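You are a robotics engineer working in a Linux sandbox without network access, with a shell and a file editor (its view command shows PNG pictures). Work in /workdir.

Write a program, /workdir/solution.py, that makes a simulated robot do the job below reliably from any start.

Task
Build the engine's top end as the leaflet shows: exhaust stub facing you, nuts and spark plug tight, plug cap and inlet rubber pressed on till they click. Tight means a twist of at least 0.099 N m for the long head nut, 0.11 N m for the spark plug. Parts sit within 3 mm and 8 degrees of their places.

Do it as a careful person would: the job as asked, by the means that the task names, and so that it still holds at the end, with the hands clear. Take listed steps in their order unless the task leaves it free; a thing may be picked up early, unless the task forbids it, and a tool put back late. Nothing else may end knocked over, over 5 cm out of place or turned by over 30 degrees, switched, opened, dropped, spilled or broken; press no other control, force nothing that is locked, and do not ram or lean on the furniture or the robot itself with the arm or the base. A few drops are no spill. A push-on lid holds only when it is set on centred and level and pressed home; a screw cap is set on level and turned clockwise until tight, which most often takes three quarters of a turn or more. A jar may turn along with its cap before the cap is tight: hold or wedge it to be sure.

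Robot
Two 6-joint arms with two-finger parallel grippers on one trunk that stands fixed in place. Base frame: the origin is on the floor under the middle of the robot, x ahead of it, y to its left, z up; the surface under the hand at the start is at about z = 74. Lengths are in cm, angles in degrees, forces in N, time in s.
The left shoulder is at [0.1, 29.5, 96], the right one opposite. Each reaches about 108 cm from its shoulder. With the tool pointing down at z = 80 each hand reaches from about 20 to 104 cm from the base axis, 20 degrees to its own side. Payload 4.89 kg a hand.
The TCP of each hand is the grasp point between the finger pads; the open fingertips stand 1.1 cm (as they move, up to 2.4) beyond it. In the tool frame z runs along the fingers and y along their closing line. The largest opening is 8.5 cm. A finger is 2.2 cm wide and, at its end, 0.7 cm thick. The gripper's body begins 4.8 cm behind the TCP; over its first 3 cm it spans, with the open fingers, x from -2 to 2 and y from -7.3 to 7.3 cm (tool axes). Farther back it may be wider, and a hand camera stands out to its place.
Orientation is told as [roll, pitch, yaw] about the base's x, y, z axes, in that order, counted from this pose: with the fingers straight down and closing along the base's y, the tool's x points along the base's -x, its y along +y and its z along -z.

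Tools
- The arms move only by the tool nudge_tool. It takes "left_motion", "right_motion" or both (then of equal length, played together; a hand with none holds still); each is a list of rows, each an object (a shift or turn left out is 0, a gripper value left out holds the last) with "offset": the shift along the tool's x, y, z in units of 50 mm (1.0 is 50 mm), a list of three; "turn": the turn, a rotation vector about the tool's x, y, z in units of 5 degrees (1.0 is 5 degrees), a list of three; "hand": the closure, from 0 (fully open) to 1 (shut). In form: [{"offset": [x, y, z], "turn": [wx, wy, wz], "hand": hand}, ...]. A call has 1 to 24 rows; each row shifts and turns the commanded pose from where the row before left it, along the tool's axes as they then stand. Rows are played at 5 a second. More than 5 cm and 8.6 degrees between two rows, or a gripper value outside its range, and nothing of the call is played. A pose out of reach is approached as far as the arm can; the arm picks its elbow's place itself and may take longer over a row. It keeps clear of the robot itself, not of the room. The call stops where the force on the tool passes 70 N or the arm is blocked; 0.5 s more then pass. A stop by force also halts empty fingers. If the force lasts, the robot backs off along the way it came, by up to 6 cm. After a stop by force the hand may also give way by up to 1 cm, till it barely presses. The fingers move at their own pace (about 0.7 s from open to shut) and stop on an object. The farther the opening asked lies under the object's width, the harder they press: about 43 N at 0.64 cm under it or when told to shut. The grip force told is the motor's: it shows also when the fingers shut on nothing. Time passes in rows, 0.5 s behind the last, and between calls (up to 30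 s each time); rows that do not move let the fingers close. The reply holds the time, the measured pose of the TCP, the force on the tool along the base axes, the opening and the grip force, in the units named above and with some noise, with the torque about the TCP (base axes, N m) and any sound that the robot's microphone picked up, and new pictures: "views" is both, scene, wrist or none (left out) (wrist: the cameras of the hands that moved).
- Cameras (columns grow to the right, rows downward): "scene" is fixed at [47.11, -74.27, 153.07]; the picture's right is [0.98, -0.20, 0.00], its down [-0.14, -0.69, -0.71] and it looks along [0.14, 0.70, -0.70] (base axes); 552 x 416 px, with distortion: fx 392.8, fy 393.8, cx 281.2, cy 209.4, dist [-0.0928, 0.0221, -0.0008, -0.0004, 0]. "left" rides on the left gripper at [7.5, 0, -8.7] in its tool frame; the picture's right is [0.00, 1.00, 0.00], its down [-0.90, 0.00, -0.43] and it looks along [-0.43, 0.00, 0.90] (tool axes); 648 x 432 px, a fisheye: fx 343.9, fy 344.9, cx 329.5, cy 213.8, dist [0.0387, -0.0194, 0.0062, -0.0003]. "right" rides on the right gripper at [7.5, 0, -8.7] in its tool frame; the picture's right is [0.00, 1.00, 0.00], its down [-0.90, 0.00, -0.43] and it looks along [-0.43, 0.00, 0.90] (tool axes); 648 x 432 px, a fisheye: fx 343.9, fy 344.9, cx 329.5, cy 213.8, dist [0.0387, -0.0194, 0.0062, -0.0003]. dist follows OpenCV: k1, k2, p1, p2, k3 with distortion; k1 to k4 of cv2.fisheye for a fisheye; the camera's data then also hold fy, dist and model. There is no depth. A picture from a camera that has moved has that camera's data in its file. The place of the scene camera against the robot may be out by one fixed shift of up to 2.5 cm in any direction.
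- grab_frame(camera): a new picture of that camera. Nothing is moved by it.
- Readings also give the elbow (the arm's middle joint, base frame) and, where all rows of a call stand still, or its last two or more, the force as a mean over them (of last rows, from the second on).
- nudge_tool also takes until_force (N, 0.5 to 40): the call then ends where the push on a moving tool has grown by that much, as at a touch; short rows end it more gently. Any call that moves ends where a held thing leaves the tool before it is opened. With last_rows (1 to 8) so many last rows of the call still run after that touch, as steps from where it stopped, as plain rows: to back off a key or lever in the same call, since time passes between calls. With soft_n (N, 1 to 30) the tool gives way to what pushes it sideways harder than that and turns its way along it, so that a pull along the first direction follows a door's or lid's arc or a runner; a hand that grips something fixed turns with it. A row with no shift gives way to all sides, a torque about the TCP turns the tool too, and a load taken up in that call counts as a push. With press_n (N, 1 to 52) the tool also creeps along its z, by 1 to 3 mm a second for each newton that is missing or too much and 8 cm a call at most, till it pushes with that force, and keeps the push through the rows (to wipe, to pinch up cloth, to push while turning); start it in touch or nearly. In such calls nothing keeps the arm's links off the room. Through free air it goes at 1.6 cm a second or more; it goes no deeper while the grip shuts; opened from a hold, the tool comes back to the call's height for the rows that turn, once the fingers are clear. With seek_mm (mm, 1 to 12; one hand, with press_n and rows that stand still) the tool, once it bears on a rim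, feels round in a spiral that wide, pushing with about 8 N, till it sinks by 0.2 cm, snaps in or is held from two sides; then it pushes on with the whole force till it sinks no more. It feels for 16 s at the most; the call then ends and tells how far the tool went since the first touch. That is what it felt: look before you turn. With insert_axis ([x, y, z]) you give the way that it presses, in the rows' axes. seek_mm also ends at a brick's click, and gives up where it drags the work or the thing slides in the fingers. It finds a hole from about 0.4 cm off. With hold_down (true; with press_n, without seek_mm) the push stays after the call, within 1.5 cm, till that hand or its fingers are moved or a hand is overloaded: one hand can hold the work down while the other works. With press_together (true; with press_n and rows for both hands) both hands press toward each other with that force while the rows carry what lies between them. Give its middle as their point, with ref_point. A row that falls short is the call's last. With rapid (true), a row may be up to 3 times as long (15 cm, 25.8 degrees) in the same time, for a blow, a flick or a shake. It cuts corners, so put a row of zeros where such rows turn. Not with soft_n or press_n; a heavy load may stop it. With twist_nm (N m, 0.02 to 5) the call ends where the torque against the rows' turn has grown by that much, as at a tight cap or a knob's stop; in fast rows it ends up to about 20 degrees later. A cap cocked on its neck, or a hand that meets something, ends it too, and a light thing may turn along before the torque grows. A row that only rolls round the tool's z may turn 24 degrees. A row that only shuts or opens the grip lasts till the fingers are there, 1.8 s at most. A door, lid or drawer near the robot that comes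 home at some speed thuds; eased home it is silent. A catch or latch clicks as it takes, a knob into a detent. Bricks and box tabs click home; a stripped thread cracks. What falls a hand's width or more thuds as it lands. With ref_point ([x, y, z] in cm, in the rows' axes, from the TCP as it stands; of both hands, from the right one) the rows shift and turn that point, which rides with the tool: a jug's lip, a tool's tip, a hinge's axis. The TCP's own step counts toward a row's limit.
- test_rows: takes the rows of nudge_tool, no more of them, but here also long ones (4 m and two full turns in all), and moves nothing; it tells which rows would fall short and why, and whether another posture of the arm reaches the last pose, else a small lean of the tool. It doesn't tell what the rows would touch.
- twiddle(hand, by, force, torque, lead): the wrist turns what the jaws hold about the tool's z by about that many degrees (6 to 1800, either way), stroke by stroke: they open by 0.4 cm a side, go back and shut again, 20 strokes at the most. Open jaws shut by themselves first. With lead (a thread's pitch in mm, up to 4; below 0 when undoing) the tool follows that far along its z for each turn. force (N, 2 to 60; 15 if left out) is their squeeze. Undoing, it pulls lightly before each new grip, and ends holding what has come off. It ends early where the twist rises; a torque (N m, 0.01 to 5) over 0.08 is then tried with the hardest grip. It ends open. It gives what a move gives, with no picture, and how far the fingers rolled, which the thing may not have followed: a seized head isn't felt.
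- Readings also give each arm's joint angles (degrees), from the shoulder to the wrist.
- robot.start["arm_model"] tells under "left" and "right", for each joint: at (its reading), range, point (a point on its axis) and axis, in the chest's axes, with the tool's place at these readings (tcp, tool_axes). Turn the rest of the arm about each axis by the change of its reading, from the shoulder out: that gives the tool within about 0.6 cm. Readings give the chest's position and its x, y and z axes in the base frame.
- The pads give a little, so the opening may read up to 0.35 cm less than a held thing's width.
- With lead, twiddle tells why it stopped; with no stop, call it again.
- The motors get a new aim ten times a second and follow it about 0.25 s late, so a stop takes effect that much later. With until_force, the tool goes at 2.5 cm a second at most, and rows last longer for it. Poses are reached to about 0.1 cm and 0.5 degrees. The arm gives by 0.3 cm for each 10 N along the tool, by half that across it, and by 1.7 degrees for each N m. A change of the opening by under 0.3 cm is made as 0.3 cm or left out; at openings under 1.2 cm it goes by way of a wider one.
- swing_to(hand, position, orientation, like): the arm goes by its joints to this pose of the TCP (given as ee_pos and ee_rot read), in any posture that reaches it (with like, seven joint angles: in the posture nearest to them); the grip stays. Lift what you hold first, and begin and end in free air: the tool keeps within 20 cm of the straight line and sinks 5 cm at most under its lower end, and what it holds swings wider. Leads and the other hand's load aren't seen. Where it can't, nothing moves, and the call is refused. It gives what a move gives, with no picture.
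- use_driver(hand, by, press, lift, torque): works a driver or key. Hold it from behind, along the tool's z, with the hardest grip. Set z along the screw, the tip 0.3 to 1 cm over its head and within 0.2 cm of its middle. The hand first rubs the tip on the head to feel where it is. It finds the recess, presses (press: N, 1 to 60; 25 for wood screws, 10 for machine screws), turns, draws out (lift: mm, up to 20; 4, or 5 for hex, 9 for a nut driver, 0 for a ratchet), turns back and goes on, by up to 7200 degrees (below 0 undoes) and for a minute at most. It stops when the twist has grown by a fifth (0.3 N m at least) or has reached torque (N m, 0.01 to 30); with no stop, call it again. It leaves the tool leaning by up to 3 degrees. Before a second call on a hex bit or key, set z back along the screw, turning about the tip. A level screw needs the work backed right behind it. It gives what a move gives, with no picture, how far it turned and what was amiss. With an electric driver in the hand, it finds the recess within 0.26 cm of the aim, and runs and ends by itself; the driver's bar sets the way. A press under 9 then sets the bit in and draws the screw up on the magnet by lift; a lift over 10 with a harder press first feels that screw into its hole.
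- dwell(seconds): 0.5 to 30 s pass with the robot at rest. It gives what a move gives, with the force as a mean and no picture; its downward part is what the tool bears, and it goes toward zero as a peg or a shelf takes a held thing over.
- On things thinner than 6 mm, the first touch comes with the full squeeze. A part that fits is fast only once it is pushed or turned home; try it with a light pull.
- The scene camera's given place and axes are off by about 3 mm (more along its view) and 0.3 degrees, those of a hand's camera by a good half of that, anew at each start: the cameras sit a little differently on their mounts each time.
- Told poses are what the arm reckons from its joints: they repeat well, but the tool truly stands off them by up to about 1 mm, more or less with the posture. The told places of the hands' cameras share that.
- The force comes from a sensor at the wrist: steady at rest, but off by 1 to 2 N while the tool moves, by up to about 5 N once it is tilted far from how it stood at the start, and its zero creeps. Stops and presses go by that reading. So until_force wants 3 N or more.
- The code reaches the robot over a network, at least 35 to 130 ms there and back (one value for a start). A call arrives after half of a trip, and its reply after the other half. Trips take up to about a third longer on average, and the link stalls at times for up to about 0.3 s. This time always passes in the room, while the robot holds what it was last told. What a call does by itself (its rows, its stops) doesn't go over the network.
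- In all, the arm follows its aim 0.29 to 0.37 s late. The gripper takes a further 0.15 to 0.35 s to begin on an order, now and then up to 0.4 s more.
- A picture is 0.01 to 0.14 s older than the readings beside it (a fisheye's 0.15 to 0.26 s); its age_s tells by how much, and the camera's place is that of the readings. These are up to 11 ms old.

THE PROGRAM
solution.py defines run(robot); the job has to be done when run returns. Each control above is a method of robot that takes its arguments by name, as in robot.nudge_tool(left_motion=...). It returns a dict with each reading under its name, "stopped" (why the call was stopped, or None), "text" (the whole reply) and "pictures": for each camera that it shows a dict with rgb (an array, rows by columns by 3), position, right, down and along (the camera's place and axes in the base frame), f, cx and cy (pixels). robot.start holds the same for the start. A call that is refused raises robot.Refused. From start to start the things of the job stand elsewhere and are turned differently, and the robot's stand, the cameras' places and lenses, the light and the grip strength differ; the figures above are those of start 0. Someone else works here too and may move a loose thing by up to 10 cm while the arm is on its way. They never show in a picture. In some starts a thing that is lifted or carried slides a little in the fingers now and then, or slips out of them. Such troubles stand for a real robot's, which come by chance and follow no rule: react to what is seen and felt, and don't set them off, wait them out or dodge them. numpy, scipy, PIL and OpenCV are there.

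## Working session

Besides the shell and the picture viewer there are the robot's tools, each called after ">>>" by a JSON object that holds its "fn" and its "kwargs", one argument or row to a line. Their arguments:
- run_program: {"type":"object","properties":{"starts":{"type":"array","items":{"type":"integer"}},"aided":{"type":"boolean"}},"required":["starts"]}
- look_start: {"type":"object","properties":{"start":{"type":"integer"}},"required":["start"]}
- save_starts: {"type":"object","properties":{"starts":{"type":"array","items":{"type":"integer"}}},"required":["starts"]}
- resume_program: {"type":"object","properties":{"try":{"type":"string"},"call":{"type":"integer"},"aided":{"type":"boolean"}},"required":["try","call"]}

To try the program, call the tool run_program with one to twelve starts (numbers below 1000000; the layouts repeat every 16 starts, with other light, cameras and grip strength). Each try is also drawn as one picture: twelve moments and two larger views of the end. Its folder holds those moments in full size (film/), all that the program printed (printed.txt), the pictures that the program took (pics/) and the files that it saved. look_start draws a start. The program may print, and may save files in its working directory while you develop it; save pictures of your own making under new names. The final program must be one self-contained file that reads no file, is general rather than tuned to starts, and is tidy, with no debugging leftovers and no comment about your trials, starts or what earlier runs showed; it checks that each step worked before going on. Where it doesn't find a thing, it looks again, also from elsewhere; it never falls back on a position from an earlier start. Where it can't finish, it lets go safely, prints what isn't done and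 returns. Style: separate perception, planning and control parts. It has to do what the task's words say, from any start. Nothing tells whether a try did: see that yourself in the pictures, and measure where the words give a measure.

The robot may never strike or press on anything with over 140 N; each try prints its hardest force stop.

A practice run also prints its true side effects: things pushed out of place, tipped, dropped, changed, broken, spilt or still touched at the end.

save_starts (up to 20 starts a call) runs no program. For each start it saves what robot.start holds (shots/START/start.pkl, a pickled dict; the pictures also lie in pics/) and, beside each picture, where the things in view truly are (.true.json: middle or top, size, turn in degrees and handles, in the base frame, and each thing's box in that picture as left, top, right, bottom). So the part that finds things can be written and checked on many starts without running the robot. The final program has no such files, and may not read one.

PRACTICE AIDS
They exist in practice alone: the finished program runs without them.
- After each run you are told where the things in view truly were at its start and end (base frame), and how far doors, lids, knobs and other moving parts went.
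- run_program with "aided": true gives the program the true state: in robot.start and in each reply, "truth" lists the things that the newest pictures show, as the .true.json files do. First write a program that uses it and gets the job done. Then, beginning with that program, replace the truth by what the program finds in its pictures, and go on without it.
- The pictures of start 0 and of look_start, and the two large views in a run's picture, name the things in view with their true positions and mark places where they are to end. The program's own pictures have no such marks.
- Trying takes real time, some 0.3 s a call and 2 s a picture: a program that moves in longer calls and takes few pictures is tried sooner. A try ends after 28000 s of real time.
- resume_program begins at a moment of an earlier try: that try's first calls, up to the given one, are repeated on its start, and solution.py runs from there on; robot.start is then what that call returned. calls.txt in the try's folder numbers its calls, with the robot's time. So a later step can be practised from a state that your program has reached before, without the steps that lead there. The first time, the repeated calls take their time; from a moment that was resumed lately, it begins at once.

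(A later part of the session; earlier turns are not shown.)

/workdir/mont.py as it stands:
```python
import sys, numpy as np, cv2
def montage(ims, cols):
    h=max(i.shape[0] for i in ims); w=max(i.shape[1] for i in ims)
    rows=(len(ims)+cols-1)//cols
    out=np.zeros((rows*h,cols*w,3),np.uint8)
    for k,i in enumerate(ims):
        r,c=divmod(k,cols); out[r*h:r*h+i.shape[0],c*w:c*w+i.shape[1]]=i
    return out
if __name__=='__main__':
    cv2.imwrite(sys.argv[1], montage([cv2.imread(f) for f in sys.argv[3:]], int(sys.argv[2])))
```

>>> {"fn": "run_program", "kwargs": {
  "starts": [32,34,35,36,38,39,40,41,42,44,45,47]
}}

```text
start 32: the program ran to its end; ended at 1777 s after 736 calls; force stops 0; side effects: none; picture: runs/021_start32/film.png
truly, at the start (base frame, cm): green base gasket middle [76.5, 23.3, 75.8], turned -76.0 degrees; copper head gasket middle [73.1, 36.9, 75.8], turned -76.0 degrees; cylinder barrel middle [54.4, 16.9, 77.4], turned -113.0 degrees; cylinder head middle [55.7, 35.2, 75.3], turned 46.0 degrees; dowel sleeve middle [78.3, -27.1, 75.7], turned 19.0 degrees; dowel sleeve middle [45.9, -21.7, 74.8], turned 155.0 degrees; head washer middle [67.4, -27.8, 75.8], turned -82.0 degrees; head washer middle [68.2, -33.2, 75.8], turned -82.0 degrees; head washer middle [69.0, -38.6, 75.8], turned -82.0 degrees; head washer middle [69.8, -44.1, 75.8], turned -82.0 degrees; long head nut middle [50.7, -21.2, 74.6], turned 38.0 degrees; long head nut middle [78.8, -5.7, 74.6], turned -177.0 degrees; long head nut middle [56.9, -8.5, 74.6], turned 151.0 degrees; long head nut middle [83.3, -4.1, 74.6], turned 151.0 degrees; spark plug middle [60.9, 2.5, 75.0], turned 165.0 degrees; red plug cap middle [59.3, -40.5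, 75.9], turned -47.0 degrees
truly, at the end (base frame, cm): green base gasket middle [69.5, 2.9, 87.9], turned -91.0 degrees; cylinder barrel middle [68.2, 3.0, 91.4], turned -90.0 degrees; cylinder head middle [69.5, 2.9, 96.3], turned 90.0 degrees; head washer middle [66.8, 7.0, 97.0], turned 151.0 degrees; head washer middle [66.6, 0.1, 96.3], turned -93.0 degrees; head washer middle [72.4, 5.9, 96.3], turned 88.0 degrees; long head nut middle [66.6, 5.9, 97.6], turned 57.0 degrees; long head nut middle [66.6, 0.1, 97.8], turned -86.0 degrees; long head nut middle [72.4, 0.1, 97.8], turned 86.0 degrees; long head nut middle [72.4, 5.9, 97.8], turned -105.0 degrees; spark plug middle [69.5, 2.9, 99.3], turned 53.0 degrees; red plug cap middle [69.5, 2.9, 101.4], turned -99.0 degrees; inlet rubber middle [69.5, -6.8, 87.5], turned -88.0 degrees
The top end is built.
calls 736 views 124 real 2772 cpu 307

start 34: the program ran to its end; ended at 2323 s after 965 calls; force stops 1, the hardest at 101 N; side effects: none; picture: runs/021_start34/film.png
truly, at the start (base frame, cm): green base gasket middle [83.8, 23.7, 75.8], turned -97.0 degrees; copper head gasket middle [85.5, 37.6, 75.8], turned -97.0 degrees; cylinder barrel middle [63.2, 18.1, 77.4], turned -108.0 degrees; cylinder head middle [64.9, 33.3, 75.3], turned -42.0 degrees; dowel sleeve middle [67.1, -6.7, 74.6], turned 90.0 degrees; dowel sleeve middle [88.8, -39.4, 75.7], turned -174.0 degrees; head washer middle [74.8, -25.4, 75.8], turned -109.0 degrees; head washer middle [73.0, -30.6, 75.8], turned -109.0 degrees; head washer middle [71.2, -35.8, 75.8], turned -109.0 degrees; head washer middle [69.4, -41.0, 75.8], turned -109.0 degrees; long head nut middle [54.1, -1.4,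 74.6], turned -12.0 degrees; long head nut middle [87.3, -26.9, 75.5], turned -117.0 degrees; long head nut middle [64.8, -42.0, 75.5], turned 37.0 degrees; long head nut middle [57.4, -7.0, 74.6], turned 123.0 degrees; spark plug middle [85.6, 9.1, 75.0], turned 31.0 degrees; red plug cap middle [69.8, -47.0, 75.0], turned -100.0 degrees
truly, at the end (base frame, cm): green base gasket middle [74.5, 3.0, 87.9], turned -91.0 degrees; cylinder barrel middle [73.3, 3.0, 91.4], turned -91.0 degrees; cylinder head middle [74.5, 2.9, 96.3], turned -90.0 degrees; head washer middle [71.6, 5.9, 96.3], turned 89.0 degrees; head washer middle [71.6, 0.1, 96.3], turned -93.0 degrees; head washer middle [76.4, 5.2, 96.3], turned -164.0 degrees; long head nut middle [77.4, 0.1, 97.8], turned 94.0 degrees; long head nut middle [71.6, 0.1, 97.8], turned -102.0 degrees; long head nut middle [77.4, 5.9, 97.8], turned -111.0 degrees; long head nut middle [71.6, 5.9, 97.8], turned -100.0 degrees; spark plug middle [74.5, 2.9, 99.3], turned -104.0 degrees; red plug cap middle [74.5, 2.9, 101.4], turned -129.0 degrees; inlet rubber middle [74.5, -6.8, 87.5], turned -93.0 degrees
Trying again: the dowel is not where it seemed to be.
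Trying again: the dowel is not where it seemed to be.
Trying again: the dowel is not where it seemed to be.
Trying again: the dowel is not where it seemed to be.
Trying again: the dowel is not where it seemed to be.
Trying again: the dowel is not where it seemed to be.
Trying again: the left arm has no free way.
Trying again: the spark plug is not where it seemed to be.
The top end is built.
calls 965 views 187 real 3185 cpu 397

start 35: the program ran to its end; ended at 1635 s after 682 calls; force stops 0; side effects: none; picture: runs/021_start35/film.png
truly, at the start (base frame, cm): green base gasket middle [84.6, 19.4, 75.8], turned -87.0 degrees; copper head gasket middle [83.9, 33.4, 75.8], turned -87.0 degrees; cylinder barrel middle [63.0, 8.7, 77.4], turned 127.0 degrees; cylinder head middle [64.8, 25.5, 75.3], turned 173.0 degrees; dowel sleeve middle [83.5, -27.7, 75.7], turned -100.0 degrees; dowel sleeve middle [84.7, -32.0, 75.7], turned 0.0 degrees; head washer middle [71.4, -20.2, 75.8], turned -84.0 degrees; head washer middle [71.9, -25.6, 75.8], turned -84.0 degrees; head washer middle [72.5, -31.1, 75.8], turned -84.0 degrees; head washer middle [73.0, -36.6, 75.8], turned -84.0 degrees; long head nut middle [75.6, -25.6, 75.5], turned 40.0 degrees; long head nut middle [81.6, -39.5, 75.5], turned -58.0 degrees; long head nut middle [62.5, -21.6, 75.5], turned 9.0 degrees; long head nut middle [89.5, -45.2, 74.6], turned -17.0 degrees; spark plug middle [68.1, -31.7, 75.9], turned -26.0 degrees; red plug cap middle [56.6, -37.8, 75.0], turned 7.0 degrees
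truly, at the end (base frame, cm): green base gasket middle [74.5, 3.0, 87.9], turned -90.0 degrees; cylinder barrel middle [73.3, 3.0, 91.4], turned -91.0 degrees; cylinder head middle [74.6, 3.0, 96.3], turned 90.0 degrees; head washer middle [71.6, 5.8, 96.3], turned -91.0 degrees; head washer middle [77.4, 0.1, 96.3], turned -92.0 degrees; head washer middle [77.4, 5.9, 96.3], turned 92.0 degrees; head washer middle [71.6, 0.1, 96.3], turned 90.0 degrees; long head nut middle [71.6, 0.1, 97.8], turned -108.0 degrees; long head nut middle [77.4, 5.9, 97.8], turned -104.0 degrees; long head nut middle [77.4, 0.1, 97.8], turned -107.0 degrees; long head nut middle [71.6, 5.9, 97.8], turned -108.0 degrees; spark plug middle [73.4, 5.9, 98.2], turned -162.0 degrees; red plug cap middle [56.6, -37.8, 75.0], turned 7.0 degrees; inlet rubber middle [74.5, -6.8, 87.5], turned 164.0 degrees
Trying again: the spark plug keeps sliding in the fingers.
Trying again: the fingers met something on their way down.
Trying again: the fingers met something on their way down.
Stopped: the fingers met something on their way down. Not done: spark plug, plug cap.
calls 682 views 123 real 2425 cpu 261

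start 36: the program ran to its end; ended at 899 s after 381 calls; force stops 0; side effects: none; picture: runs/021_start36/film.png
truly, at the start (base frame, cm): green base gasket middle [80.5, 23.6, 75.8], turned -86.0 degrees; copper head gasket middle [79.5, 37.6, 75.8], turned -86.0 degrees; cylinder barrel middle [63.0, 20.4, 77.4], turned -127.0 degrees; cylinder head middle [64.0, 36.4, 75.3], turned -131.0 degrees; dowel sleeve middle [62.6, -6.5, 74.8], turned 108.0 degrees; dowel sleeve middle [66.9, 3.9, 74.8], turned 123.0 degrees; head washer middle [66.0, -22.0, 75.8], turned -90.0 degrees; head washer middle [66.0, -27.5, 75.8], turned -90.0 degrees; head washer middle [66.0, -33.0, 75.8], turned -90.0 degrees; head washer middle [66.0, -38.5, 75.8], turned -90.0 degrees; long head nut middle [68.8, -41.2, 75.5], turned 179.0 degrees; long head nut middle [66.1, -9.2, 74.6], turned 149.0 degrees; long head nut middle [66.3, -15.2, 74.6], turned -147.0 degrees; long head nut middle [58.6, -13.9, 74.6], turned -70.0 degrees; spark plug middle [74.3, -47.5, 75.0], turned 78.0 degrees; red plug cap middle [82.8, -43.9, 75.5], turned -108.0 degrees
truly, at the end (base frame, cm): green base gasket middle [70.5, 15.9, 77.6], turned -125.0 degrees; copper head gasket middle [79.5, 37.6, 75.8], turned -86.0 degrees; cylinder barrel middle [63.0, 20.4, 77.4], turned -127.0 degrees; cylinder head middle [64.0, 36.4, 75.3], turned -131.0 degrees; dowel sleeve middle [71.6, 5.9, 88.6], turned 83.0 degrees; head washer middle [66.0, -22.0, 75.8], turned -90.0 degrees; head washer middle [66.0, -27.5, 75.8], turned -90.0 degrees; head washer middle [66.0, -33.0, 75.8], turned -90.0 degrees; head washer middle [66.0, -38.5, 75.8], turned -90.0 degrees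; long head nut middle [68.8, -41.2, 75.5], turned 179.0 degrees; long head nut middle [66.1, -9.2, 74.6], turned 149.0 degrees; long head nut middle [66.3, -15.2, 74.6], turned -147.0 degrees; long head nut middle [58.6, -13.9, 74.6], turned -70.0 degrees; spark plug middle [74.3, -47.5, 75.0], turned 78.0 degrees; red plug cap middle [82.8, -43.9, 75.5], turned -108.0 degrees; inlet rubber middle [74.5, -6.8, 87.5], turned -147.0 degrees
Trying again: the fingers missed the inlet rubber.
Trying again: the left arm did not get through (stopped in row 8 (left hand): the held thing left the tool; the commanded pose is now the measured one).
Trying again: the green gasket is not where it seemed to be.
Trying again: the green gasket is not where it seemed to be.
Trying again: the green gasket is not where it seemed to be.
Trying again: no green gasket was found.
Trying again: no green gasket was found.
Trying again: no green gasket was found.
Stopped: no green gasket was found. Not done: green gasket, barrel, copper gasket, head, washer, washer, washer, washer, head nut, head nut, head nut, head nut, spark plug, plug cap.
calls 381 views 98 real 1433 cpu 252

start 38: the program ran to its end; ended at 1856 s after 779 calls; force stops 0; side effects: none; picture: runs/021_start38/film.png
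truly, at the start (base frame, cm): green base gasket middle [74.1, 23.8, 75.8], turned -79.0 degrees; copper head gasket middle [71.4, 37.6, 75.8], turned -79.0 degrees; cylinder barrel middle [83.6, 8.1, 77.4], turned -173.0 degrees; cylinder head middle [54.7, 12.3, 75.3], turned 106.0 degrees; dowel sleeve middle [56.8, -4.2, 74.8], turned -112.0 degrees; dowel sleeve middle [79.4, -19.7, 75.7], turned 146.0 degrees; head washer middle [61.0, -22.0, 75.8], turned -90.0 degrees; head washer middle [61.0, -27.5, 75.8], turned -90.0 degrees; head washer middle [61.0, -33.0, 75.8], turned -90.0 degrees; head washer middle [61.0, -38.5, 75.8], turned -90.0 degrees; long head nut middle [48.3, -5.5, 74.6], turned -7.0 degrees; long head nut middle [74.8, -17.4, 75.2], turned 90.0 degrees; long head nut middle [52.4, -8.4, 74.6], turned -59.0 degrees; long head nut middle [48.5, -22.5, 74.6], turned -116.0 degrees; spark plug middle [66.8, -25.3, 75.9], turned 99.0 degrees; red plug cap middle [83.1, -31.3, 75.0], turned -49.0 degrees
truly, at the end (base frame, cm): green base gasket middle [69.5, 3.0, 87.9], turned -90.0 degrees; cylinder barrel middle [68.3, 3.0, 91.4], turned -91.0 degrees; cylinder head middle [69.5, 3.0, 96.3], turned 90.0 degrees; head washer middle [66.6, 5.9, 96.3], turned -92.0 degrees; head washer middle [72.4, 5.9, 96.3], turned -91.0 degrees; head washer middle [72.4, 0.1, 96.3], turned -91.0 degrees; head washer middle [66.6, 0.1, 96.3], turned -90.0 degrees; long head nut middle [72.4, 0.1, 97.8], turned -30.0 degrees; long head nut middle [66.6, 0.1, 97.8], turned -74.0 degrees; long head nut middle [66.6, 5.9, 97.8], turned -92.0 degrees; long head nut middle [72.4, 5.9, 97.8], turned -105.0 degrees; spark plug middle [69.4, 6.4, 98.2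], turned 178.0 degrees; red plug cap middle [83.1, -31.3, 75.0], turned -49.0 degrees; inlet rubber middle [69.5, -6.8, 87.5], turned 36.0 degrees
Trying again: the inlet rubber slipped out.
Trying again: the head slipped out.
Trying again: the right arm has no free way.
Trying again: the left arm did not get through (stopped in row 21 (left hand): the held thing left the tool; the commanded pose is now the measured one).
Trying again: the fingers missed the flats.
Trying again: the fingers missed the flats.
Stopped: the fingers missed the flats. Not done: spark plug, plug cap.
calls 779 views 136 real 2696 cpu 395

start 39: the program ran to its end; ended at 1725 s after 702 calls; force stops 0; side effects: none; picture: runs/021_start39/film.png
truly, at the start (base frame, cm): green base gasket middle [81.1, 21.1, 75.8], turned -94.0 degrees; copper head gasket middle [82.0, 35.1, 75.8], turned -94.0 degrees; cylinder barrel middle [61.7, 24.8, 77.4], turned 132.0 degrees; cylinder head middle [62.9, 41.8, 75.3], turned 44.0 degrees; dowel sleeve middle [68.5, -6.2, 75.6], turned -10.0 degrees; dowel sleeve middle [57.5, -2.9, 74.8], turned 60.0 degrees; head washer middle [72.2, -27.2, 75.8], turned -81.0 degrees; head washer middle [73.0, -32.7, 75.8], turned -81.0 degrees; head washer middle [73.9, -38.1, 75.8], turned -81.0 degrees; head washer middle [74.7, -43.5, 75.8], turned -81.0 degrees; long head nut middle [62.0, -28.4, 75.5], turned -138.0 degrees; long head nut middle [72.1, -24.0, 75.5], turned 111.0 degrees; long head nut middle [63.1, -7.7, 74.6], turned 161.0 degrees; spark plug middle [71.7, -19.0, 75.0], turned 138.0 degrees; red plug cap middle [78.9, -20.1, 75.0], turned 138.0 degrees; inlet rubber middle [87.0, -47.0, 76.0], turned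 -144.0 degrees
truly, at the end (base frame, cm): green base gasket middle [74.5, 3.0, 87.9], turned -90.0 degrees; cylinder barrel middle [73.2, 3.0, 91.4], turned -90.0 degrees; cylinder head middle [74.4, 2.9, 96.3], turned 90.0 degrees; head washer middle [71.6, 5.8, 96.3], turned 86.0 degrees; head washer middle [71.6, 0.0, 96.3], turned -92.0 degrees; head washer middle [77.3, 5.9, 96.3], turned -89.0 degrees; head washer middle [77.4, 0.1, 96.3], turned 90.0 degrees; long head nut middle [77.4, 0.1, 97.8], turned 90.0 degrees; long head nut middle [71.6, 0.1, 97.8], turned -145.0 degrees; long head nut middle [71.6, 5.9, 97.8], turned -104.0 degrees; long head nut middle [77.4, 5.9, 97.8], turned -101.0 degrees; spark plug middle [74.4, 2.9, 99.3], turned -130.0 degrees; red plug cap middle [74.4, 2.9, 101.4], turned -105.0 degrees; inlet rubber middle [74.5, -6.8, 87.5], turned -72.0 degrees
The top end is built.
calls 702 views 121 real 2758 cpu 255

start 40: the program ran to its end; ended at 1054 s after 503 calls; force stops 0; side effects: none; picture: runs/021_start40/film.png
truly, at the start (base frame, cm): green base gasket middle [84.3, 19.5, 75.8], turned -101.0 degrees; copper head gasket middle [86.9, 33.3, 75.8], turned -101.0 degrees; cylinder barrel middle [61.2, 18.8, 77.4], turned -69.0 degrees; cylinder head middle [57.2, 36.8, 75.3], turned 5.0 degrees; dowel sleeve middle [92.9, -13.4, 74.8], turned -99.0 degrees; dowel sleeve middle [74.8, -46.9, 74.8], turned -42.0 degrees; head washer middle [66.0, -22.0, 75.8], turned -90.0 degrees; head washer middle [66.0, -27.5, 75.8], turned -90.0 degrees; head washer middle [66.0, -33.0, 75.8], turned -90.0 degrees; head washer middle [66.0, -38.5, 75.8], turned -90.0 degrees; long head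 nut middle [76.9, -21.6, 75.5], turned -165.0 degrees; long head nut middle [88.8, -23.0, 74.6], turned -109.0 degrees; long head nut middle [57.2, -13.9, 74.6], turned 21.0 degrees; long head nut middle [57.6, -36.2, 75.5], turned -85.0 degrees; spark plug middle [63.0, -47.1, 75.0], turned 53.0 degrees; red plug cap middle [60.0, -8.8, 75.0], turned -174.0 degrees
truly, at the end (base frame, cm): green base gasket middle [74.5, 3.0, 87.9], turned -90.0 degrees; cylinder barrel middle [73.2, 3.0, 91.4], turned -89.0 degrees; cylinder head middle [74.5, 3.0, 96.3], turned -90.0 degrees; head washer middle [71.6, 5.9, 96.3], turned -85.0 degrees; head washer middle [77.4, 0.1, 96.3], turned -90.0 degrees; head washer middle [71.6, 0.0, 96.3], turned -90.0 degrees; head washer middle [77.4, 5.8, 96.3], turned 90.0 degrees; long head nut middle [76.9, -21.6, 75.5], turned 175.0 degrees; long head nut middle [61.9, -12.1, 74.7], turned 48.0 degrees; long head nut middle [56.5, -13.8, 74.6], turned 7.0 degrees; long head nut middle [57.8, -12.2, 74.7], turned 10.0 degrees; spark plug middle [63.0, -47.1, 75.0], turned 53.0 degrees; red plug cap middle [59.3, -11.6, 75.0], turned -170.0 degrees; inlet rubber middle [74.5, -6.8, 87.5], turned -129.0 degrees
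Trying again: the fingers missed the dowel.
Trying again: the right arm did not get through (stopped in row 11 (right hand): the held thing left the tool; the commanded pose is now the measured one).
Trying again: the fingers met something on their way down.
Trying again: the fingers missed the flats.
Trying again: the fingers missed the flats.
Stopped: the fingers missed the flats. Not done: head nut, head nut, head nut, head nut, spark plug, plug cap.
calls 503 views 105 real 1627 cpu 244

start 41: the program ran to its end; ended at 1967 s after 825 calls; force stops 0; side effects: none; picture: runs/021_start41/film.png
truly, at the start (base frame, cm): green base gasket middle [80.6, 22.2, 75.8], turned -105.0 degrees; copper head gasket middle [84.1, 35.8, 75.8], turned -105.0 degrees; cylinder barrel middle [63.8, 19.7, 77.4], turned 69.0 degrees; cylinder head middle [59.3, -1.1, 75.3], turned -166.0 degrees; dowel sleeve middle [98.3, -36.6, 74.8], turned -133.0 degrees; dowel sleeve middle [51.3, -10.5, 74.8], turned -119.0 degrees; head washer middle [66.0, -22.0, 75.8], turned -90.0 degrees; head washer middle [66.0, -27.5, 75.8], turned -90.0 degrees; head washer middle [66.0, -33.0, 75.8], turned -90.0 degrees; head washer middle [66.0, -38.5, 75.8], turned -90.0 degrees; long head nut middle [55.7, -11.1, 74.6], turned 172.0 degrees; long head nut middle [69.2, -10.5, 75.4], turned -136.0 degrees; long head nut middle [54.0, -19.3, 74.6], turned 155.0 degrees; long head nut middle [92.9, -39.9, 74.6], turned -101.0 degrees; spark plug middle [82.9, -7.5, 75.0], turned 109.0 degrees; red plug cap middle [75.8, -19.8, 75.9], turned -180.0 degrees
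truly, at the end (base frame, cm): green base gasket middle [74.5, 2.9, 87.9], turned -180.0 degrees; cylinder barrel middle [73.3, 3.0, 91.4], turned -90.0 degrees; cylinder head middle [74.5, 3.0, 96.3], turned -90.0 degrees; head washer middle [72.0, 7.0, 97.0], turned -160.0 degrees; head washer middle [77.4, 5.9, 96.3], turned -90.0 degrees; head washer middle [71.6, 0.1, 96.3], turned -90.0 degrees; long head nut middle [77.4, 5.9, 97.8], turned -44.0 degrees; long head nut middle [71.6, 0.1, 97.8], turned 78.0 degrees; long head nut middle [77.4, 0.1, 97.8], turned 151.0 degrees; long head nut middle [71.6, 5.9, 97.6], turned 65.0 degrees; spark plug middle [74.5, 3.0, 99.3], turned -76.0 degrees; red plug cap middle [74.5, 3.0, 101.4], turned -64.0 degrees; inlet rubber middle [74.5, -6.8, 87.5], turned 0.0 degrees
Trying again: the head nut slipped out.
Trying again: the fingers missed the head nut.
Trying again: the head nut slipped out.
The top end is built.
calls 825 views 144 real 2856 cpu 322

start 42: the program ran to its end; ended at 1806 s after 757 calls; force stops 0; side effects: none; picture: runs/021_start42/film.png
truly, at the start (base frame, cm): green base gasket middle [86.1, 23.7, 75.8], turned -82.0 degrees; copper head gasket middle [84.1, 37.6, 75.8], turned -82.0 degrees; cylinder barrel middle [56.1, 13.4, 77.4], turned 160.0 degrees; cylinder head middle [64.9, 32.6, 75.3], turned -123.0 degrees; dowel sleeve middle [72.9, 16.1, 74.8], turned -84.0 degrees; dowel sleeve middle [63.0, -2.8, 74.8], turned 145.0 degrees; head washer middle [66.0, -22.0, 75.8], turned -90.0 degrees; head washer middle [66.0, -27.5, 75.8], turned -90.0 degrees; head washer middle [66.0, -33.0, 75.8], turned -90.0 degrees; head washer middle [66.0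, -38.5, 75.8], turned -90.0 degrees; long head nut middle [87.4, -44.6, 74.6], turned 112.0 degrees; long head nut middle [85.2, -9.1, 74.6], turned 85.0 degrees; long head nut middle [60.6, -14.8, 74.6], turned -13.0 degrees; long head nut middle [64.9, -12.2, 74.6], turned 96.0 degrees; spark plug middle [76.6, -25.4, 75.9], turned -164.0 degrees; red plug cap middle [69.9, -47.2, 75.0], turned 145.0 degrees
truly, at the end (base frame, cm): green base gasket middle [74.5, 3.0, 87.9], turned -90.0 degrees; cylinder barrel middle [73.2, 3.0, 91.4], turned -90.0 degrees; cylinder head middle [74.5, 3.0, 96.3], turned -90.0 degrees; head washer middle [71.6, 0.1, 96.3], turned -91.0 degrees; head washer middle [77.4, 5.9, 96.3], turned -89.0 degrees; head washer middle [71.6, 5.9, 96.3], turned -92.0 degrees; long head nut middle [71.6, 5.9, 97.8], turned -103.0 degrees; long head nut middle [77.4, 0.1, 97.8], turned -109.0 degrees; long head nut middle [71.6, 0.1, 97.8], turned 77.0 degrees; long head nut middle [77.4, 5.9, 97.8], turned -46.0 degrees; spark plug middle [74.5, 3.0, 99.3], turned -99.0 degrees; red plug cap middle [74.5, 3.0, 101.4], turned 153.0 degrees; inlet rubber middle [74.5, -6.8, 87.5], turned -161.0 degrees
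Trying again: the left arm did not get through (stopped in row 18 (left hand): the held thing left the tool; the commanded pose is now the measured one).
The top end is built.
calls 757 views 128 real 2680 cpu 290

start 44: the program ran to its end; ended at 1601 s after 659 calls; force stops 0; side effects: none; picture: runs/021_start44/film.png
truly, at the start (base frame, cm): green base gasket middle [85.8, 21.6, 75.8], turned -85.0 degrees; copper head gasket middle [84.7, 35.5, 75.8], turned -85.0 degrees; cylinder barrel middle [58.2, 3.5, 77.4], turned -97.0 degrees; cylinder head middle [66.9, 21.5, 75.3], turned 45.0 degrees; dowel sleeve middle [66.7, -32.3, 75.7], turned -155.0 degrees; dowel sleeve middle [88.2, -28.0, 74.8], turned 137.0 degrees; head washer middle [68.4, -16.8, 75.8], turned -108.0 degrees; head washer middle [66.7, -22.0, 75.8], turned -108.0 degrees; head washer middle [65.0, -27.2, 75.8], turned -108.0 degrees; head washer middle [63.3, -32.5, 75.8], turned -108.0 degrees; long head nut middle [60.5, -6.1, 74.6], turned 160.0 degrees; long head nut middle [72.0, -44.3, 74.6], turned 159.0 degrees; long head nut middle [72.7, -22.3, 75.5], turned 73.0 degrees; long head nut middle [76.7, -29.1, 75.5], turned 112.0 degrees; spark plug middle [88.8, -1.5, 75.0], turned -107.0 degrees; red plug cap middle [85.3, -30.6, 75.0], turned 53.0 degrees
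truly, at the end (base frame, cm): green base gasket middle [74.5, 3.0, 87.9], turned -89.0 degrees; cylinder barrel middle [73.3, 3.0, 91.4], turned -90.0 degrees; cylinder head middle [74.5, 3.0, 96.3], turned 90.0 degrees; head washer middle [71.6, 0.1, 96.3], turned -91.0 degrees; head washer middle [77.4, 0.1, 96.3], turned -90.0 degrees; head washer middle [77.4, 5.9, 96.3], turned 88.0 degrees; head washer middle [71.6, 5.8, 96.3], turned 87.0 degrees; long head nut middle [77.4, 0.1, 97.8], turned 92.0 degrees; long head nut middle [71.6, 5.9, 97.8], turned -104.0 degrees; long head nut middle [77.4, 5.9, 97.8], turned -104.0 degrees; long head nut middle [71.6, 0.1, 97.8], turned -108.0 degrees; spark plug middle [73.7, 6.7, 98.2], turned 19.0 degrees; red plug cap middle [85.3, -30.6, 75.0], turned 53.0 degrees; inlet rubber middle [74.5, -6.8, 87.5], turned -108.0 degrees
Trying again: the fingers met something on their way down.
Trying again: the fingers met something on their way down.
Stopped: the fingers met something on their way down. Not done: spark plug, plug cap.
calls 659 views 116 real 2421 cpu 288

start 45: the program ran to its end; ended at 986 s after 399 calls; force stops 0; side effects: none; picture: runs/021_start45/film.png
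truly, at the start (base frame, cm): green base gasket middle [94.9, 20.2, 75.8], turned -68.0 degrees; copper head gasket middle [89.8, 33.2, 75.8], turned -68.0 degrees; cylinder barrel middle [68.8, 11.2, 77.4], turned 84.0 degrees; cylinder head middle [72.1, 30.3, 75.3], turned 112.0 degrees; dowel sleeve middle [64.6, -42.0, 75.7], turned -167.0 degrees; dowel sleeve middle [81.7, -15.1, 74.8], turned 34.0 degrees; head washer middle [75.1, -24.2, 75.8], turned -92.0 degrees; head washer middle [74.9, -29.6, 75.8], turned -92.0 degrees; head washer middle [74.7, -35.1, 75.8], turned -92.0 degrees; head washer middle [74.5, -40.6, 75.8], turned -92.0 degrees; long head nut middle [74.0, -5.3, 74.6], turned 22.0 degrees; long head nut middle [94.8, -7.6, 74.6], turned -126.0 degrees; long head nut middle [78.3, -44.6, 75.5], turned -89.0 degrees; long head nut middle [90.3, -34.9, 75.5], turned -42.0 degrees; spark plug middle [84.8, -34.3, 75.9], turned -2.0 degrees; red plug cap middle [75.6, -14.7, 75.0], turned 136.0 degrees
truly, at the end (base frame, cm): green base gasket middle [90.6, 23.4, 75.6], turned -58.0 degrees; copper head gasket middle [89.8, 33.2, 75.8], turned -68.0 degrees; cylinder barrel middle [68.8, 11.2, 77.4], turned 84.0 degrees; cylinder head middle [72.1, 30.3, 75.3], turned 112.0 degrees; dowel sleeve middle [81.6, 5.9, 88.1], turned -81.0 degrees; head washer middle [75.1, -24.2, 75.8], turned -92.0 degrees; head washer middle [74.9, -29.6, 75.8], turned -92.0 degrees; head washer middle [74.7, -35.1, 75.8], turned -92.0 degrees; head washer middle [74.5, -40.6, 75.8], turned -92.0 degrees; long head nut middle [74.0, -5.3, 74.6], turned 22.0 degrees; long head nut middle [94.8, -7.6, 74.6], turned -126.0 degrees; long head nut middle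 [78.3, -44.6, 75.5], turned -90.0 degrees; long head nut middle [90.3, -34.9, 75.5], turned -41.0 degrees; spark plug middle [84.8, -34.3, 75.9], turned -2.0 degrees; red plug cap middle [75.6, -14.7, 75.0], turned 136.0 degrees; inlet rubber middle [84.5, -6.8, 87.5], turned 165.0 degrees
Trying again: the left arm did not get through (stopped in row 6 (left hand): the held thing left the tool; the commanded pose is now the measured one).
Trying again: the green gasket is not where it seemed to be.
Trying again: the green gasket is not where it seemed to be.
Trying again: the green gasket is not where it seemed to be.
Trying again: the green gasket is not where it seemed to be.
Trying again: no green gasket was found.
Trying again: no green gasket was found.
Stopped: no green gasket was found. Not done: green gasket, barrel, copper gasket, head, washer, washer, washer, washer, head nut, head nut, head nut, head nut, spark plug, plug cap.
calls 399 views 100 real 1488 cpu 253

start 47: the program ran to its end; ended at 1226 s after 559 calls; force stops 0; side effects: none; picture: runs/021_start47/film.png
truly, at the start (base frame, cm): green base gasket middle [83.0, 22.5, 75.8], turned -90.0 degrees; copper head gasket middle [83.0, 36.5, 75.8], turned -90.0 degrees; cylinder barrel middle [64.2, 22.9, 77.4], turned 90.0 degrees; cylinder head middle [62.3, 38.1, 75.3], turned 75.0 degrees; dowel sleeve middle [59.3, 10.2, 74.8], turned -26.0 degrees; dowel sleeve middle [85.0, -37.6, 75.7], turned 74.0 degrees; head washer middle [69.2, -23.0, 75.8], turned -90.0 degrees; head washer middle [69.3, -28.5, 75.8], turned -90.0 degrees; head washer middle [69.3, -34.0, 75.8], turned -90.0 degrees; head washer middle [69.4, -39.5, 75.8], turned -90.0 degrees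; long head nut middle [74.0, -41.6, 75.5], turned 19.0 degrees; long head nut middle [59.6, -3.3, 74.6], turned 143.0 degrees; long head nut middle [53.6, -25.0, 74.6], turned 118.0 degrees; long head nut middle [86.0, -13.1, 74.6], turned 179.0 degrees; spark plug middle [88.2, 4.2, 75.0], turned -150.0 degrees; red plug cap middle [87.1, -27.9, 75.9], turned 74.0 degrees
truly, at the end (base frame, cm): green base gasket middle [74.5, 3.0, 87.9], turned -90.0 degrees; cylinder barrel middle [73.3, 3.0, 91.4], turned -90.0 degrees; cylinder head middle [74.5, 2.9, 96.3], turned 90.0 degrees; head washer middle [77.4, 5.9, 96.3], turned -90.0 degrees; head washer middle [71.6, 0.0, 96.3], turned -92.0 degrees; head washer middle [77.4, 0.0, 96.3], turned -91.0 degrees; long head nut middle [75.7, 0.1, 96.8], turned 174.0 degrees; long head nut middle [59.6, -3.3, 74.6], turned 143.0 degrees; long head nut middle [71.6, 5.9, 97.8], turned -102.0 degrees; long head nut middle [86.0, -13.1, 74.6], turned 179.0 degrees; spark plug middle [88.2, 4.7, 75.0], turned -148.0 degrees; red plug cap middle [86.6, -27.7, 75.9], turned 160.0 degrees; inlet rubber middle [74.5, -6.8, 87.5], turned -144.0 degrees
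Trying again: the right arm did not get through (stopped in row 24 (right hand): the held thing left the tool; the commanded pose is now the measured one).
Trying again: the right arm did not get through (stopped in row 4 (right hand): the held thing left the tool; the commanded pose is now the measured one).
Trying again: the fingers missed the flats.
Trying again: the fingers missed the flats.
Stopped: the fingers missed the flats. Not done: head nut, head nut, head nut, spark plug, plug cap.
calls 559 views 109 real 1821 cpu 251
```

```bash
cd /workdir; ls runs/021_start32; grep -n "ON v" runs/021_start*/log.txt | sed 's/runs\/021_start//; s/\/log.txt//' | awk '{$2="";$3="";print}' | grep -E "washer|plug " | cut -c1-110
```

```text
calls.txt
film
film.png
log.txt
pics
printed.txt
solution.py
views.pkl
32:216:   ON v61 washer s0.45 n96 off[0.02 0.1 1.24] lean0.0
32:235:   ON v67 washer s0.84 n86 off[0. 0.1 0.25] lean0.1
32:254:   ON v73 washer s0.60 n87 off[ 0.05 0.14 -0.06] lean0.5
32:273:   ON v79 washer s0.88 n86 off[ 0.04 -0.04 0.08] lean1.1
32:498:   ON v116 spark plug s0.55 n265 off[ 0.08 -0.02 0.52] lean2.1
32:547:   ON v123 plug cap s0.96 n114 off[0.01 0. 0.65] lean1.5
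34:308:   ON v109 washer s0.91 n86 off[0.03 0.15 0.11] lean1.3
34:329:   ON v115 washer s0.74 n87 off[-0. -0.01 0.16] lean1.1
34:348:   ON v121 washer s0.34 n96 off[ 0.07 0.01 -0.01] lean0.1
34:368:   ON v127 washer s0.86 n80 off[ 0.04 0.11 -0.07] lean1.1
34:615:   ON v176 spark plug s0.62 n255 off[0.08 0.17 0.73] lean0.8
34:677:   ON v186 plug cap s0.96 n112 off[ 0.02 -0.02 0.15] lean0.7
35:215:   ON v61 washer s0.77 n86 off[-0.09 0.16 0.41] lean0.5
35:236:   ON v67 washer s0.90 n85 off[-0.13 0.1 0.46] lean0.7
35:256:   ON v73 washer s0.89 n86 off[-0.05 0.08 0.41] lean0.5
35:275:   ON v79 washer s0.88 n87 off[-0.03 0.11 0.24] lean0.5
35:495:   ON v120 spark plug s0.29 n228 off[ 0.02 -0.13 1.23] lean1.1
38:256:   ON v77 washer s0.62 n82 off[0.02 0.14 0.28] lean0.6
38:275:   ON v83 washer s0.78 n80 off[ 0. -0.08 0.17] lean2.3
38:295:   ON v89 washer s0.85 n80 off[ 0. 0.03 -0.06] lean1.9
38:314:   ON v95 washer s0.84 n80 off[ 0. 0.01 -0.06] lean0.8
38:546:   ON v133 spark plug s0.32 n237 off[-0.14 -0.14 0.46] lean0.9
39:206:   ON v60 washer s0.87 n86 off[0.07 0.17 0.48] lean0.9
39:225:   ON v66 washer s0.91 n87 off[0.1 0.19 0.47] lean0.5
39:246:   ON v72 washer s0.92 n87 off[-0. 0.18 0.51] lean0.8
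39:265:   ON v78 washer s0.60 n81 off[ 0.07 0.09 -0.05] lean0.3
39:473:   ON v114 spark plug s0.48 n279 off[ 0.01 -0.07 0.5 ] lean1.5
39:523:   ON v121 plug cap s0.89 n144 off[ 0. 0.19 -0.03] lean2.2
40:229:   ON v67 washer s0.71 n81 off[0.05 0.11 0.2 ] lean1.2
40:248:   ON v73 washer s0.80 n83 off[-0.03 -0.01 0.09] lean2.2
40:267:   ON v79 washer s0.84 n86 off[-0.01 0.08 0.28] lean0.7
40:287:   ON v85 washer s0.76 n80 off[-0.01 0.03 -0.04] lean1.3
41:205:   ON v61 washer s0.67 n87 off[-0.01 0.19 0.18] lean0.9
41:225:   ON v67 washer s0.67 n82 off[-0.04 -0.09 0.21] lean1.0
41:245:   ON v73 washer s0.90 n86 off[-0.04 0.1 0.27] lean1.1
41:264:   ON v79 washer s0.76 n82 off[ 0.03 0.03 -0.04] lean1.7
41:552:   ON v135 spark plug s0.43 n207 off[0.06 0.08 0.25] lean0.1
41:602:   ON v143 plug cap s0.96 n112 off[-0.03 -0.04 0.41] lean0.7
42:214:   ON v61 washer s0.74 n83 off[-0.05 0.09 0.23] lean1.3
42:233:   ON v67 washer s0.65 n80 off[ 0.01 -0.12 0.03] lean0.6
42:254:   ON v74 washer s0.91 n96 off[0.02 0.02 0.25] lean0.1
42:273:   ON v80 washer s0.88 n81 off[ 0.03 0.1 -0.07] lean1.1
42:504:   ON v120 spark plug s0.38 n222 off[0.08 0.03 0.24] lean0.2
42:553:   ON v127 plug cap s0.96 n114 off[0.02 0.14 0.43] lean2.1
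44:214:   ON v61 washer s0.79 n86 off[-0.05 -0.11 0.12] lean1.7
44:233:   ON v67 washer s0.79 n80 off[ 0.05 0.02 -0.09] lean2.1
44:252:   ON v73 washer s0.86 n86 off[-0.05 0.01 0.09] lean1.1
44:271:   ON v79 washer s0.73 n81 off[-0. 0.02 -0.01] lean1.0
44:477:   ON v113 spark plug s0.37 n116 off[ 0.11 -0.08 1.27] lean1.0
47:225:   ON v65 washer s0.72 n80 off[0.05 0.16 0.16] lean0.6
47:244:   ON v71 washer s0.83 n78 off[ 0.03 0.1 -0.1 ] lean1.5
47:264:   ON v77 washer s0.91 n87 off[-0.02 0.15 0.49] lean0.6
47:284:   ON v83 washer s0.79 n81 off[ 0.05 0.1 -0.09] lean0.7
```

```bash
cd /workdir && cat dev/lib.py | sed -n 1,134p; cat dev/show.py
```

```text
import glob, pickle, sys
sys.path.insert(0,'/workdir')
for _f in sorted(glob.glob('/workdir/src/*.py')):
    exec(compile(open(_f).read(), _f, 'exec'))
from mont import montage
np.set_printoptions(precision=3,suppress=True,linewidth=170)
def told_axes(p): 
    u,_,vt=np.linalg.svd(np.array([p['right'],p['down'],p['along']]).T); return u@vt
def mkview(p, tcp, w, mount=None):
    R=told_axes(p)@CAMERA_MOUNT[:3,:3].T
    tool=pose(tcp,R)
    return View(p, tool@(CAMERA_MOUNT if mount is None else mount), tool, w)
def startview(s,c,mount=None):
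    d=pickle.load(open(f'/workdir/shots/{s}/start.pkl','rb'))
    return mkview(d['pictures'][c], d[c+'_ee_pos'], d[c+'_width'], mount)
def overlay(view, pts_list, zoom=4, pad=15, gamma=1.0, centre=None, half=None, flip=True):
    """pts_list: list of world point arrays"""
    uvs=[view.project(p) for p in pts_list]
    allp=np.vstack(uvs) if uvs else None
    if centre is None:
        lo=np.maximum(allp.min(0)-pad,0).astype(int); hi=np.minimum(allp.max(0)+pad,view.size).astype(int)
    else:
        c=view.project(np.array(centre,float)) if len(centre)==3 else np.array(centre)
        lo=np.maximum(c-half,0).astype(int); hi=np.minimum(c+half,view.size).astype(int)
    if (hi-lo).min()<2: return np.zeros((10,10,3),np.uint8)
    im=((view.rgb[lo[1]:hi[1],lo[0]:hi[0],::-1]/255)**gamma*255).astype(np.uint8)
    im=cv2.resize(im,None,fx=zoom,fy=zoom,interpolation=cv2.INTER_CUBIC)
    for uv,col in zip(uvs,itertools.cycle([(0,0,255),(0,255,0),(255,0,255),(255,255,0),(0,255,255)])):
        for q in uv:
            q=((q-lo+0.5)*zoom-0.5)
            if np.abs(q).max()<5000: cv2.circle(im,(int(round(q[0]*4)),int(round(q[1]*4))),4,col,-1,cv2.LINE_AA,2)
    return np.ascontiguousarray(im[::-1,::-1]) if flip else im
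def drawfit(f, place, zoom=4, **kw):
    out=[]
    for v in f.views:
        p=f.edges(v,place)[0]
        if len(p): out.append(overlay(v,[apply(v.tool@place if f.riding else place,p)],zoom,**kw))
    return out
def save(ims,cols=2,name='a'):
    cv2.imwrite(f'/workdir/v/{name}.png',montage(ims,cols))
def calib(p,tcp):
    v=mkview(p,tcp,8.53); f=EdgeFitter(open_pad_edges(),[v],riding=True,hand=False)
    g=np.array([[x,y,z] for x in np.arange(-.5,.51,.05) for y in np.arange(-.5,.51,.05) for z in (-.4,-.2,0,.2,.4)])
    r=f.refine(f.search([np.eye(4)],g,1.0)[0][1],[.3,.3,.3,.15,.15,.15],reaches=(3,2,2,1.5),about=CAMERA_MOUNT[:3,3])
    return inverse(r.pose)@CAMERA_MOUNT
def loadviews(path):
    P=pickle.load(open(path,'rb')); M={}
    for n,p in P.items():
        if p['side'] not in M and p['w']>8.4: M[p['side']]=calib(p,p['tcp'])
    return {n:mkview(p,p['tcp'],p['w'],M[p['side']]) for n,p in P.items()}
def tri(obs,flip=True):
    A=np.zeros((3,3));b=np.zeros(3)
    for v,uv in obs:
        r=v.rays(np.array([647-uv[0],431-uv[1]] if flip else uv,float));M=np.eye(3)-np.outer(r,r);A+=M;b+=M@v.eye
    return np.linalg.solve(A,b)
def ortho(v,frame,half,res=0.02,grid=1.0,gamma=1.0):
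    """frame x -> up in image, y -> left"""
    g=np.arange(half,-half,-res); G=np.stack(np.meshgrid(g,g,indexing='ij'),-1); G=np.dstack([G,np.zeros(G.shape[:2])])
    uv=v.project(apply(frame,G)).astype(np.float32)
    im=cv2.remap(v.rgb,uv,None,cv2.INTER_CUBIC)[...,::-1]; im=np.ascontiguousarray(((np.clip(im,0,255)/255)**gamma*255).astype(np.uint8))
    if grid:
        for a in np.arange(-int(half),half,grid):
            for b in np.arange(-int(half),half,grid):
                cv2.circle(im,(int(round((half-b)/res)),int(round((half-a)/res))),2 if (a==0 or b==0) else 1,(0,0,255),-1)
    return im
def fitdims(make,q,views,place,freedom,steps=6,fixed=(),reach=(3,3,2,2,1.5,1.5),**kw):
    q=dict(q); names=[k for k in q if k not in fixed]
    for it in range(steps):
        sh=make(**q); f=EdgeFitter(sh,views,**kw); r=f.refine(place,freedom,reaches=(reach[it],)*2); place=r.pose
        from scipy.spatial import cKDTree
        alts=[]
        for k in names:
            s2=make(**{**q,k:q[k]+1e-4})
            if len(s2.points)!=len(sh.points): s2=make(**{**q,k:q[k]-1e-4}); alts.append((sh.points-s2.points)/1e-4)
            else: alts.append((s2.points-sh.points)/1e-4)
        tree=cKDTree(sh.points); A=[];D=[];W=[]
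        fr=np.maximum(freedom,1e-4)*np.r_[1,1,1,np.radians([1,1,1])]
        for v in views:
            p,n,t=f.edges(v,place)
            if not len(p): continue
            idx=tree.query(p)[1]; w=apply(place,p); uv=v.project(w); d,st=f.match(v,uv,n,t,reach[it])
            S=np.stack([np.sum((v.project(w+1e-3*e)-uv)*n,1)*1e3 for e in (X,Y,Z)],1)
            A.append(np.c_[np.stack([np.sum(S*(a[idx]@place[:3,:3].T),1) for a in alts],1),S,np.cross(w-place[:3,3],S)]);D.append(d);W.append(st**2/(st**2+36))
        A=np.vstack(A);D=np.concatenate(D);W=np.concatenate(W);x=np.zeros(A.shape[1]);pr=np.diag(np.r_[np.full(len(names),4.0),fr**-2.0])
        for _ in range(5):
            w=W/(1+((D-A@x)/(0.4*reach[it]))**2)**2; H=(A.T*w)@A+pr; x=np.linalg.solve(H,(A.T*w)@D)
        for k,dx in zip(names,x): q[k]+=dx
        x=x[len(names):]; place=pose(place[:3,3]+x[:3],Rotation.from_rotvec(x[3:]).as_matrix()@place[:3,:3])
    sd=np.sqrt(np.diag(np.linalg.inv(H)))
    print(' '.join(f'{k}={q[k]:.3f}({s:.2f})' for k,s in zip(names,sd)),'| at',place[:3,3],'yaw %.2f'%heading(place[:3,0]),'z',place[:3,2],'support %.2f'%r.support)
    return q,place,EdgeFitter(make(**q),views,**kw)
def loadshots(run):
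    P=pickle.load(open(f'/workdir/runs/{run}/shots.pkl','rb'))
    return {n:View(p,p['camera'],p['tool'],p['width']) for n,p in P.items()}
def raw(v,flip=True,scale=1.0,crop=None):
    im=v.rgb[...,::-1].astype(np.uint8)
    if crop: im=im[crop[1]:crop[3],crop[0]:crop[2]]
    if flip: im=im[::-1,::-1]
    return cv2.resize(np.ascontiguousarray(im),None,fx=scale,fy=scale,interpolation=cv2.INTER_AREA if scale<1 else cv2.INTER_CUBIC)
import json
SURVEYS={int(p.split('start')[1]):p.split('/')[-1] for p in sorted(glob.glob('/workdir/runs/01[67]_start*'))}
def truth(s):
    T={}
    for f in glob.glob(f'/workdir/shots/{s}/pics/*.true.json'):
        for t in json.load(open(f))['things']: T[(t['name'],tuple(t['centre']))]=t
    return list(T.values())
def survey_views(s):
    P=pickle.load(open(f'/workdir/runs/{SURVEYS[s]}/shots.pkl','rb')); out=[]
    for side in ('left','right'):
        vs=[View(p,p['camera'],p['tool'],p['width']) for n,p in P.items() if n.startswith(side)]
        m=measure_mount(vs); out+=[View(p,p['tool']@m,p['tool'],p['width']) for n,p in P.items() if n.startswith(side)]
    return out
NAMES={'green base gasket':GREEN,'copper head gasket':COPPER,'cylinder barrel':BARREL,'cylinder head':HEAD,'dowel sleeve':DOWEL,'head washer':WASHER,'long head nut':NUT,'spark plug':PLUG,'red plug cap':CAP,'inlet rubber':RUBBER,'gasket rest':RACK,'leaflet':LEAFLET}
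_SV={}
def cached_survey(s):
    if not _SV: _SV.update(pickle.load(open('/workdir/dev/surveys.pkl','rb')))
    return [View(*a) for a in _SV[s][0]], _SV[s][1]
KINDS={k.name:k for k in STOCK}
def runviews(run, want=None):
    """views of a traced run, numbered from 1"""
    out={}; n=0
    with open(glob.glob(f'/workdir/runs/{run}*')[0]+'/views.pkl','rb') as f:
        while True:
            try: d=pickle.load(f)
            except (EOFError,pickle.UnpicklingError): break
            n+=1
            if want is not None and n not in want:
                if n>max(want): break
                continue
            v=View(dict(d,rgb=cv2.imdecode(d['jpg'],1)),d['camera'],d['tool'],d['width']); v.n=n; v.side=d['side']
            v.world=World(74.0); v.world.things=[Thing(KINDS[k],p,fitted=f_) for k,p,f_ in d.get('world',[])]
            v.load=(KINDS[d['load'][0]],d['load'][1]) if 'load' in d else None
            out[n]=v
    return out
exec(open('/workdir/dev/lib.py').read())
ns=list(map(int,sys.argv[2].split(','))); V=runviews(sys.argv[1],set(ns)); sc=float(sys.argv[3]) if len(sys.argv)>3 else 0.75
crop=tuple(map(int,sys.argv[4].split(','))) if len(sys.argv)>4 else None
ims=[]
for n in ns:
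    im=raw(V[n],scale=sc,crop=crop); cv2.putText(im,str(n),(4,16),0,0.55,(0,0,255),2); ims.append(im)
save(ims,min(len(ims),max(1,1500//ims[0].shape[1])))
```

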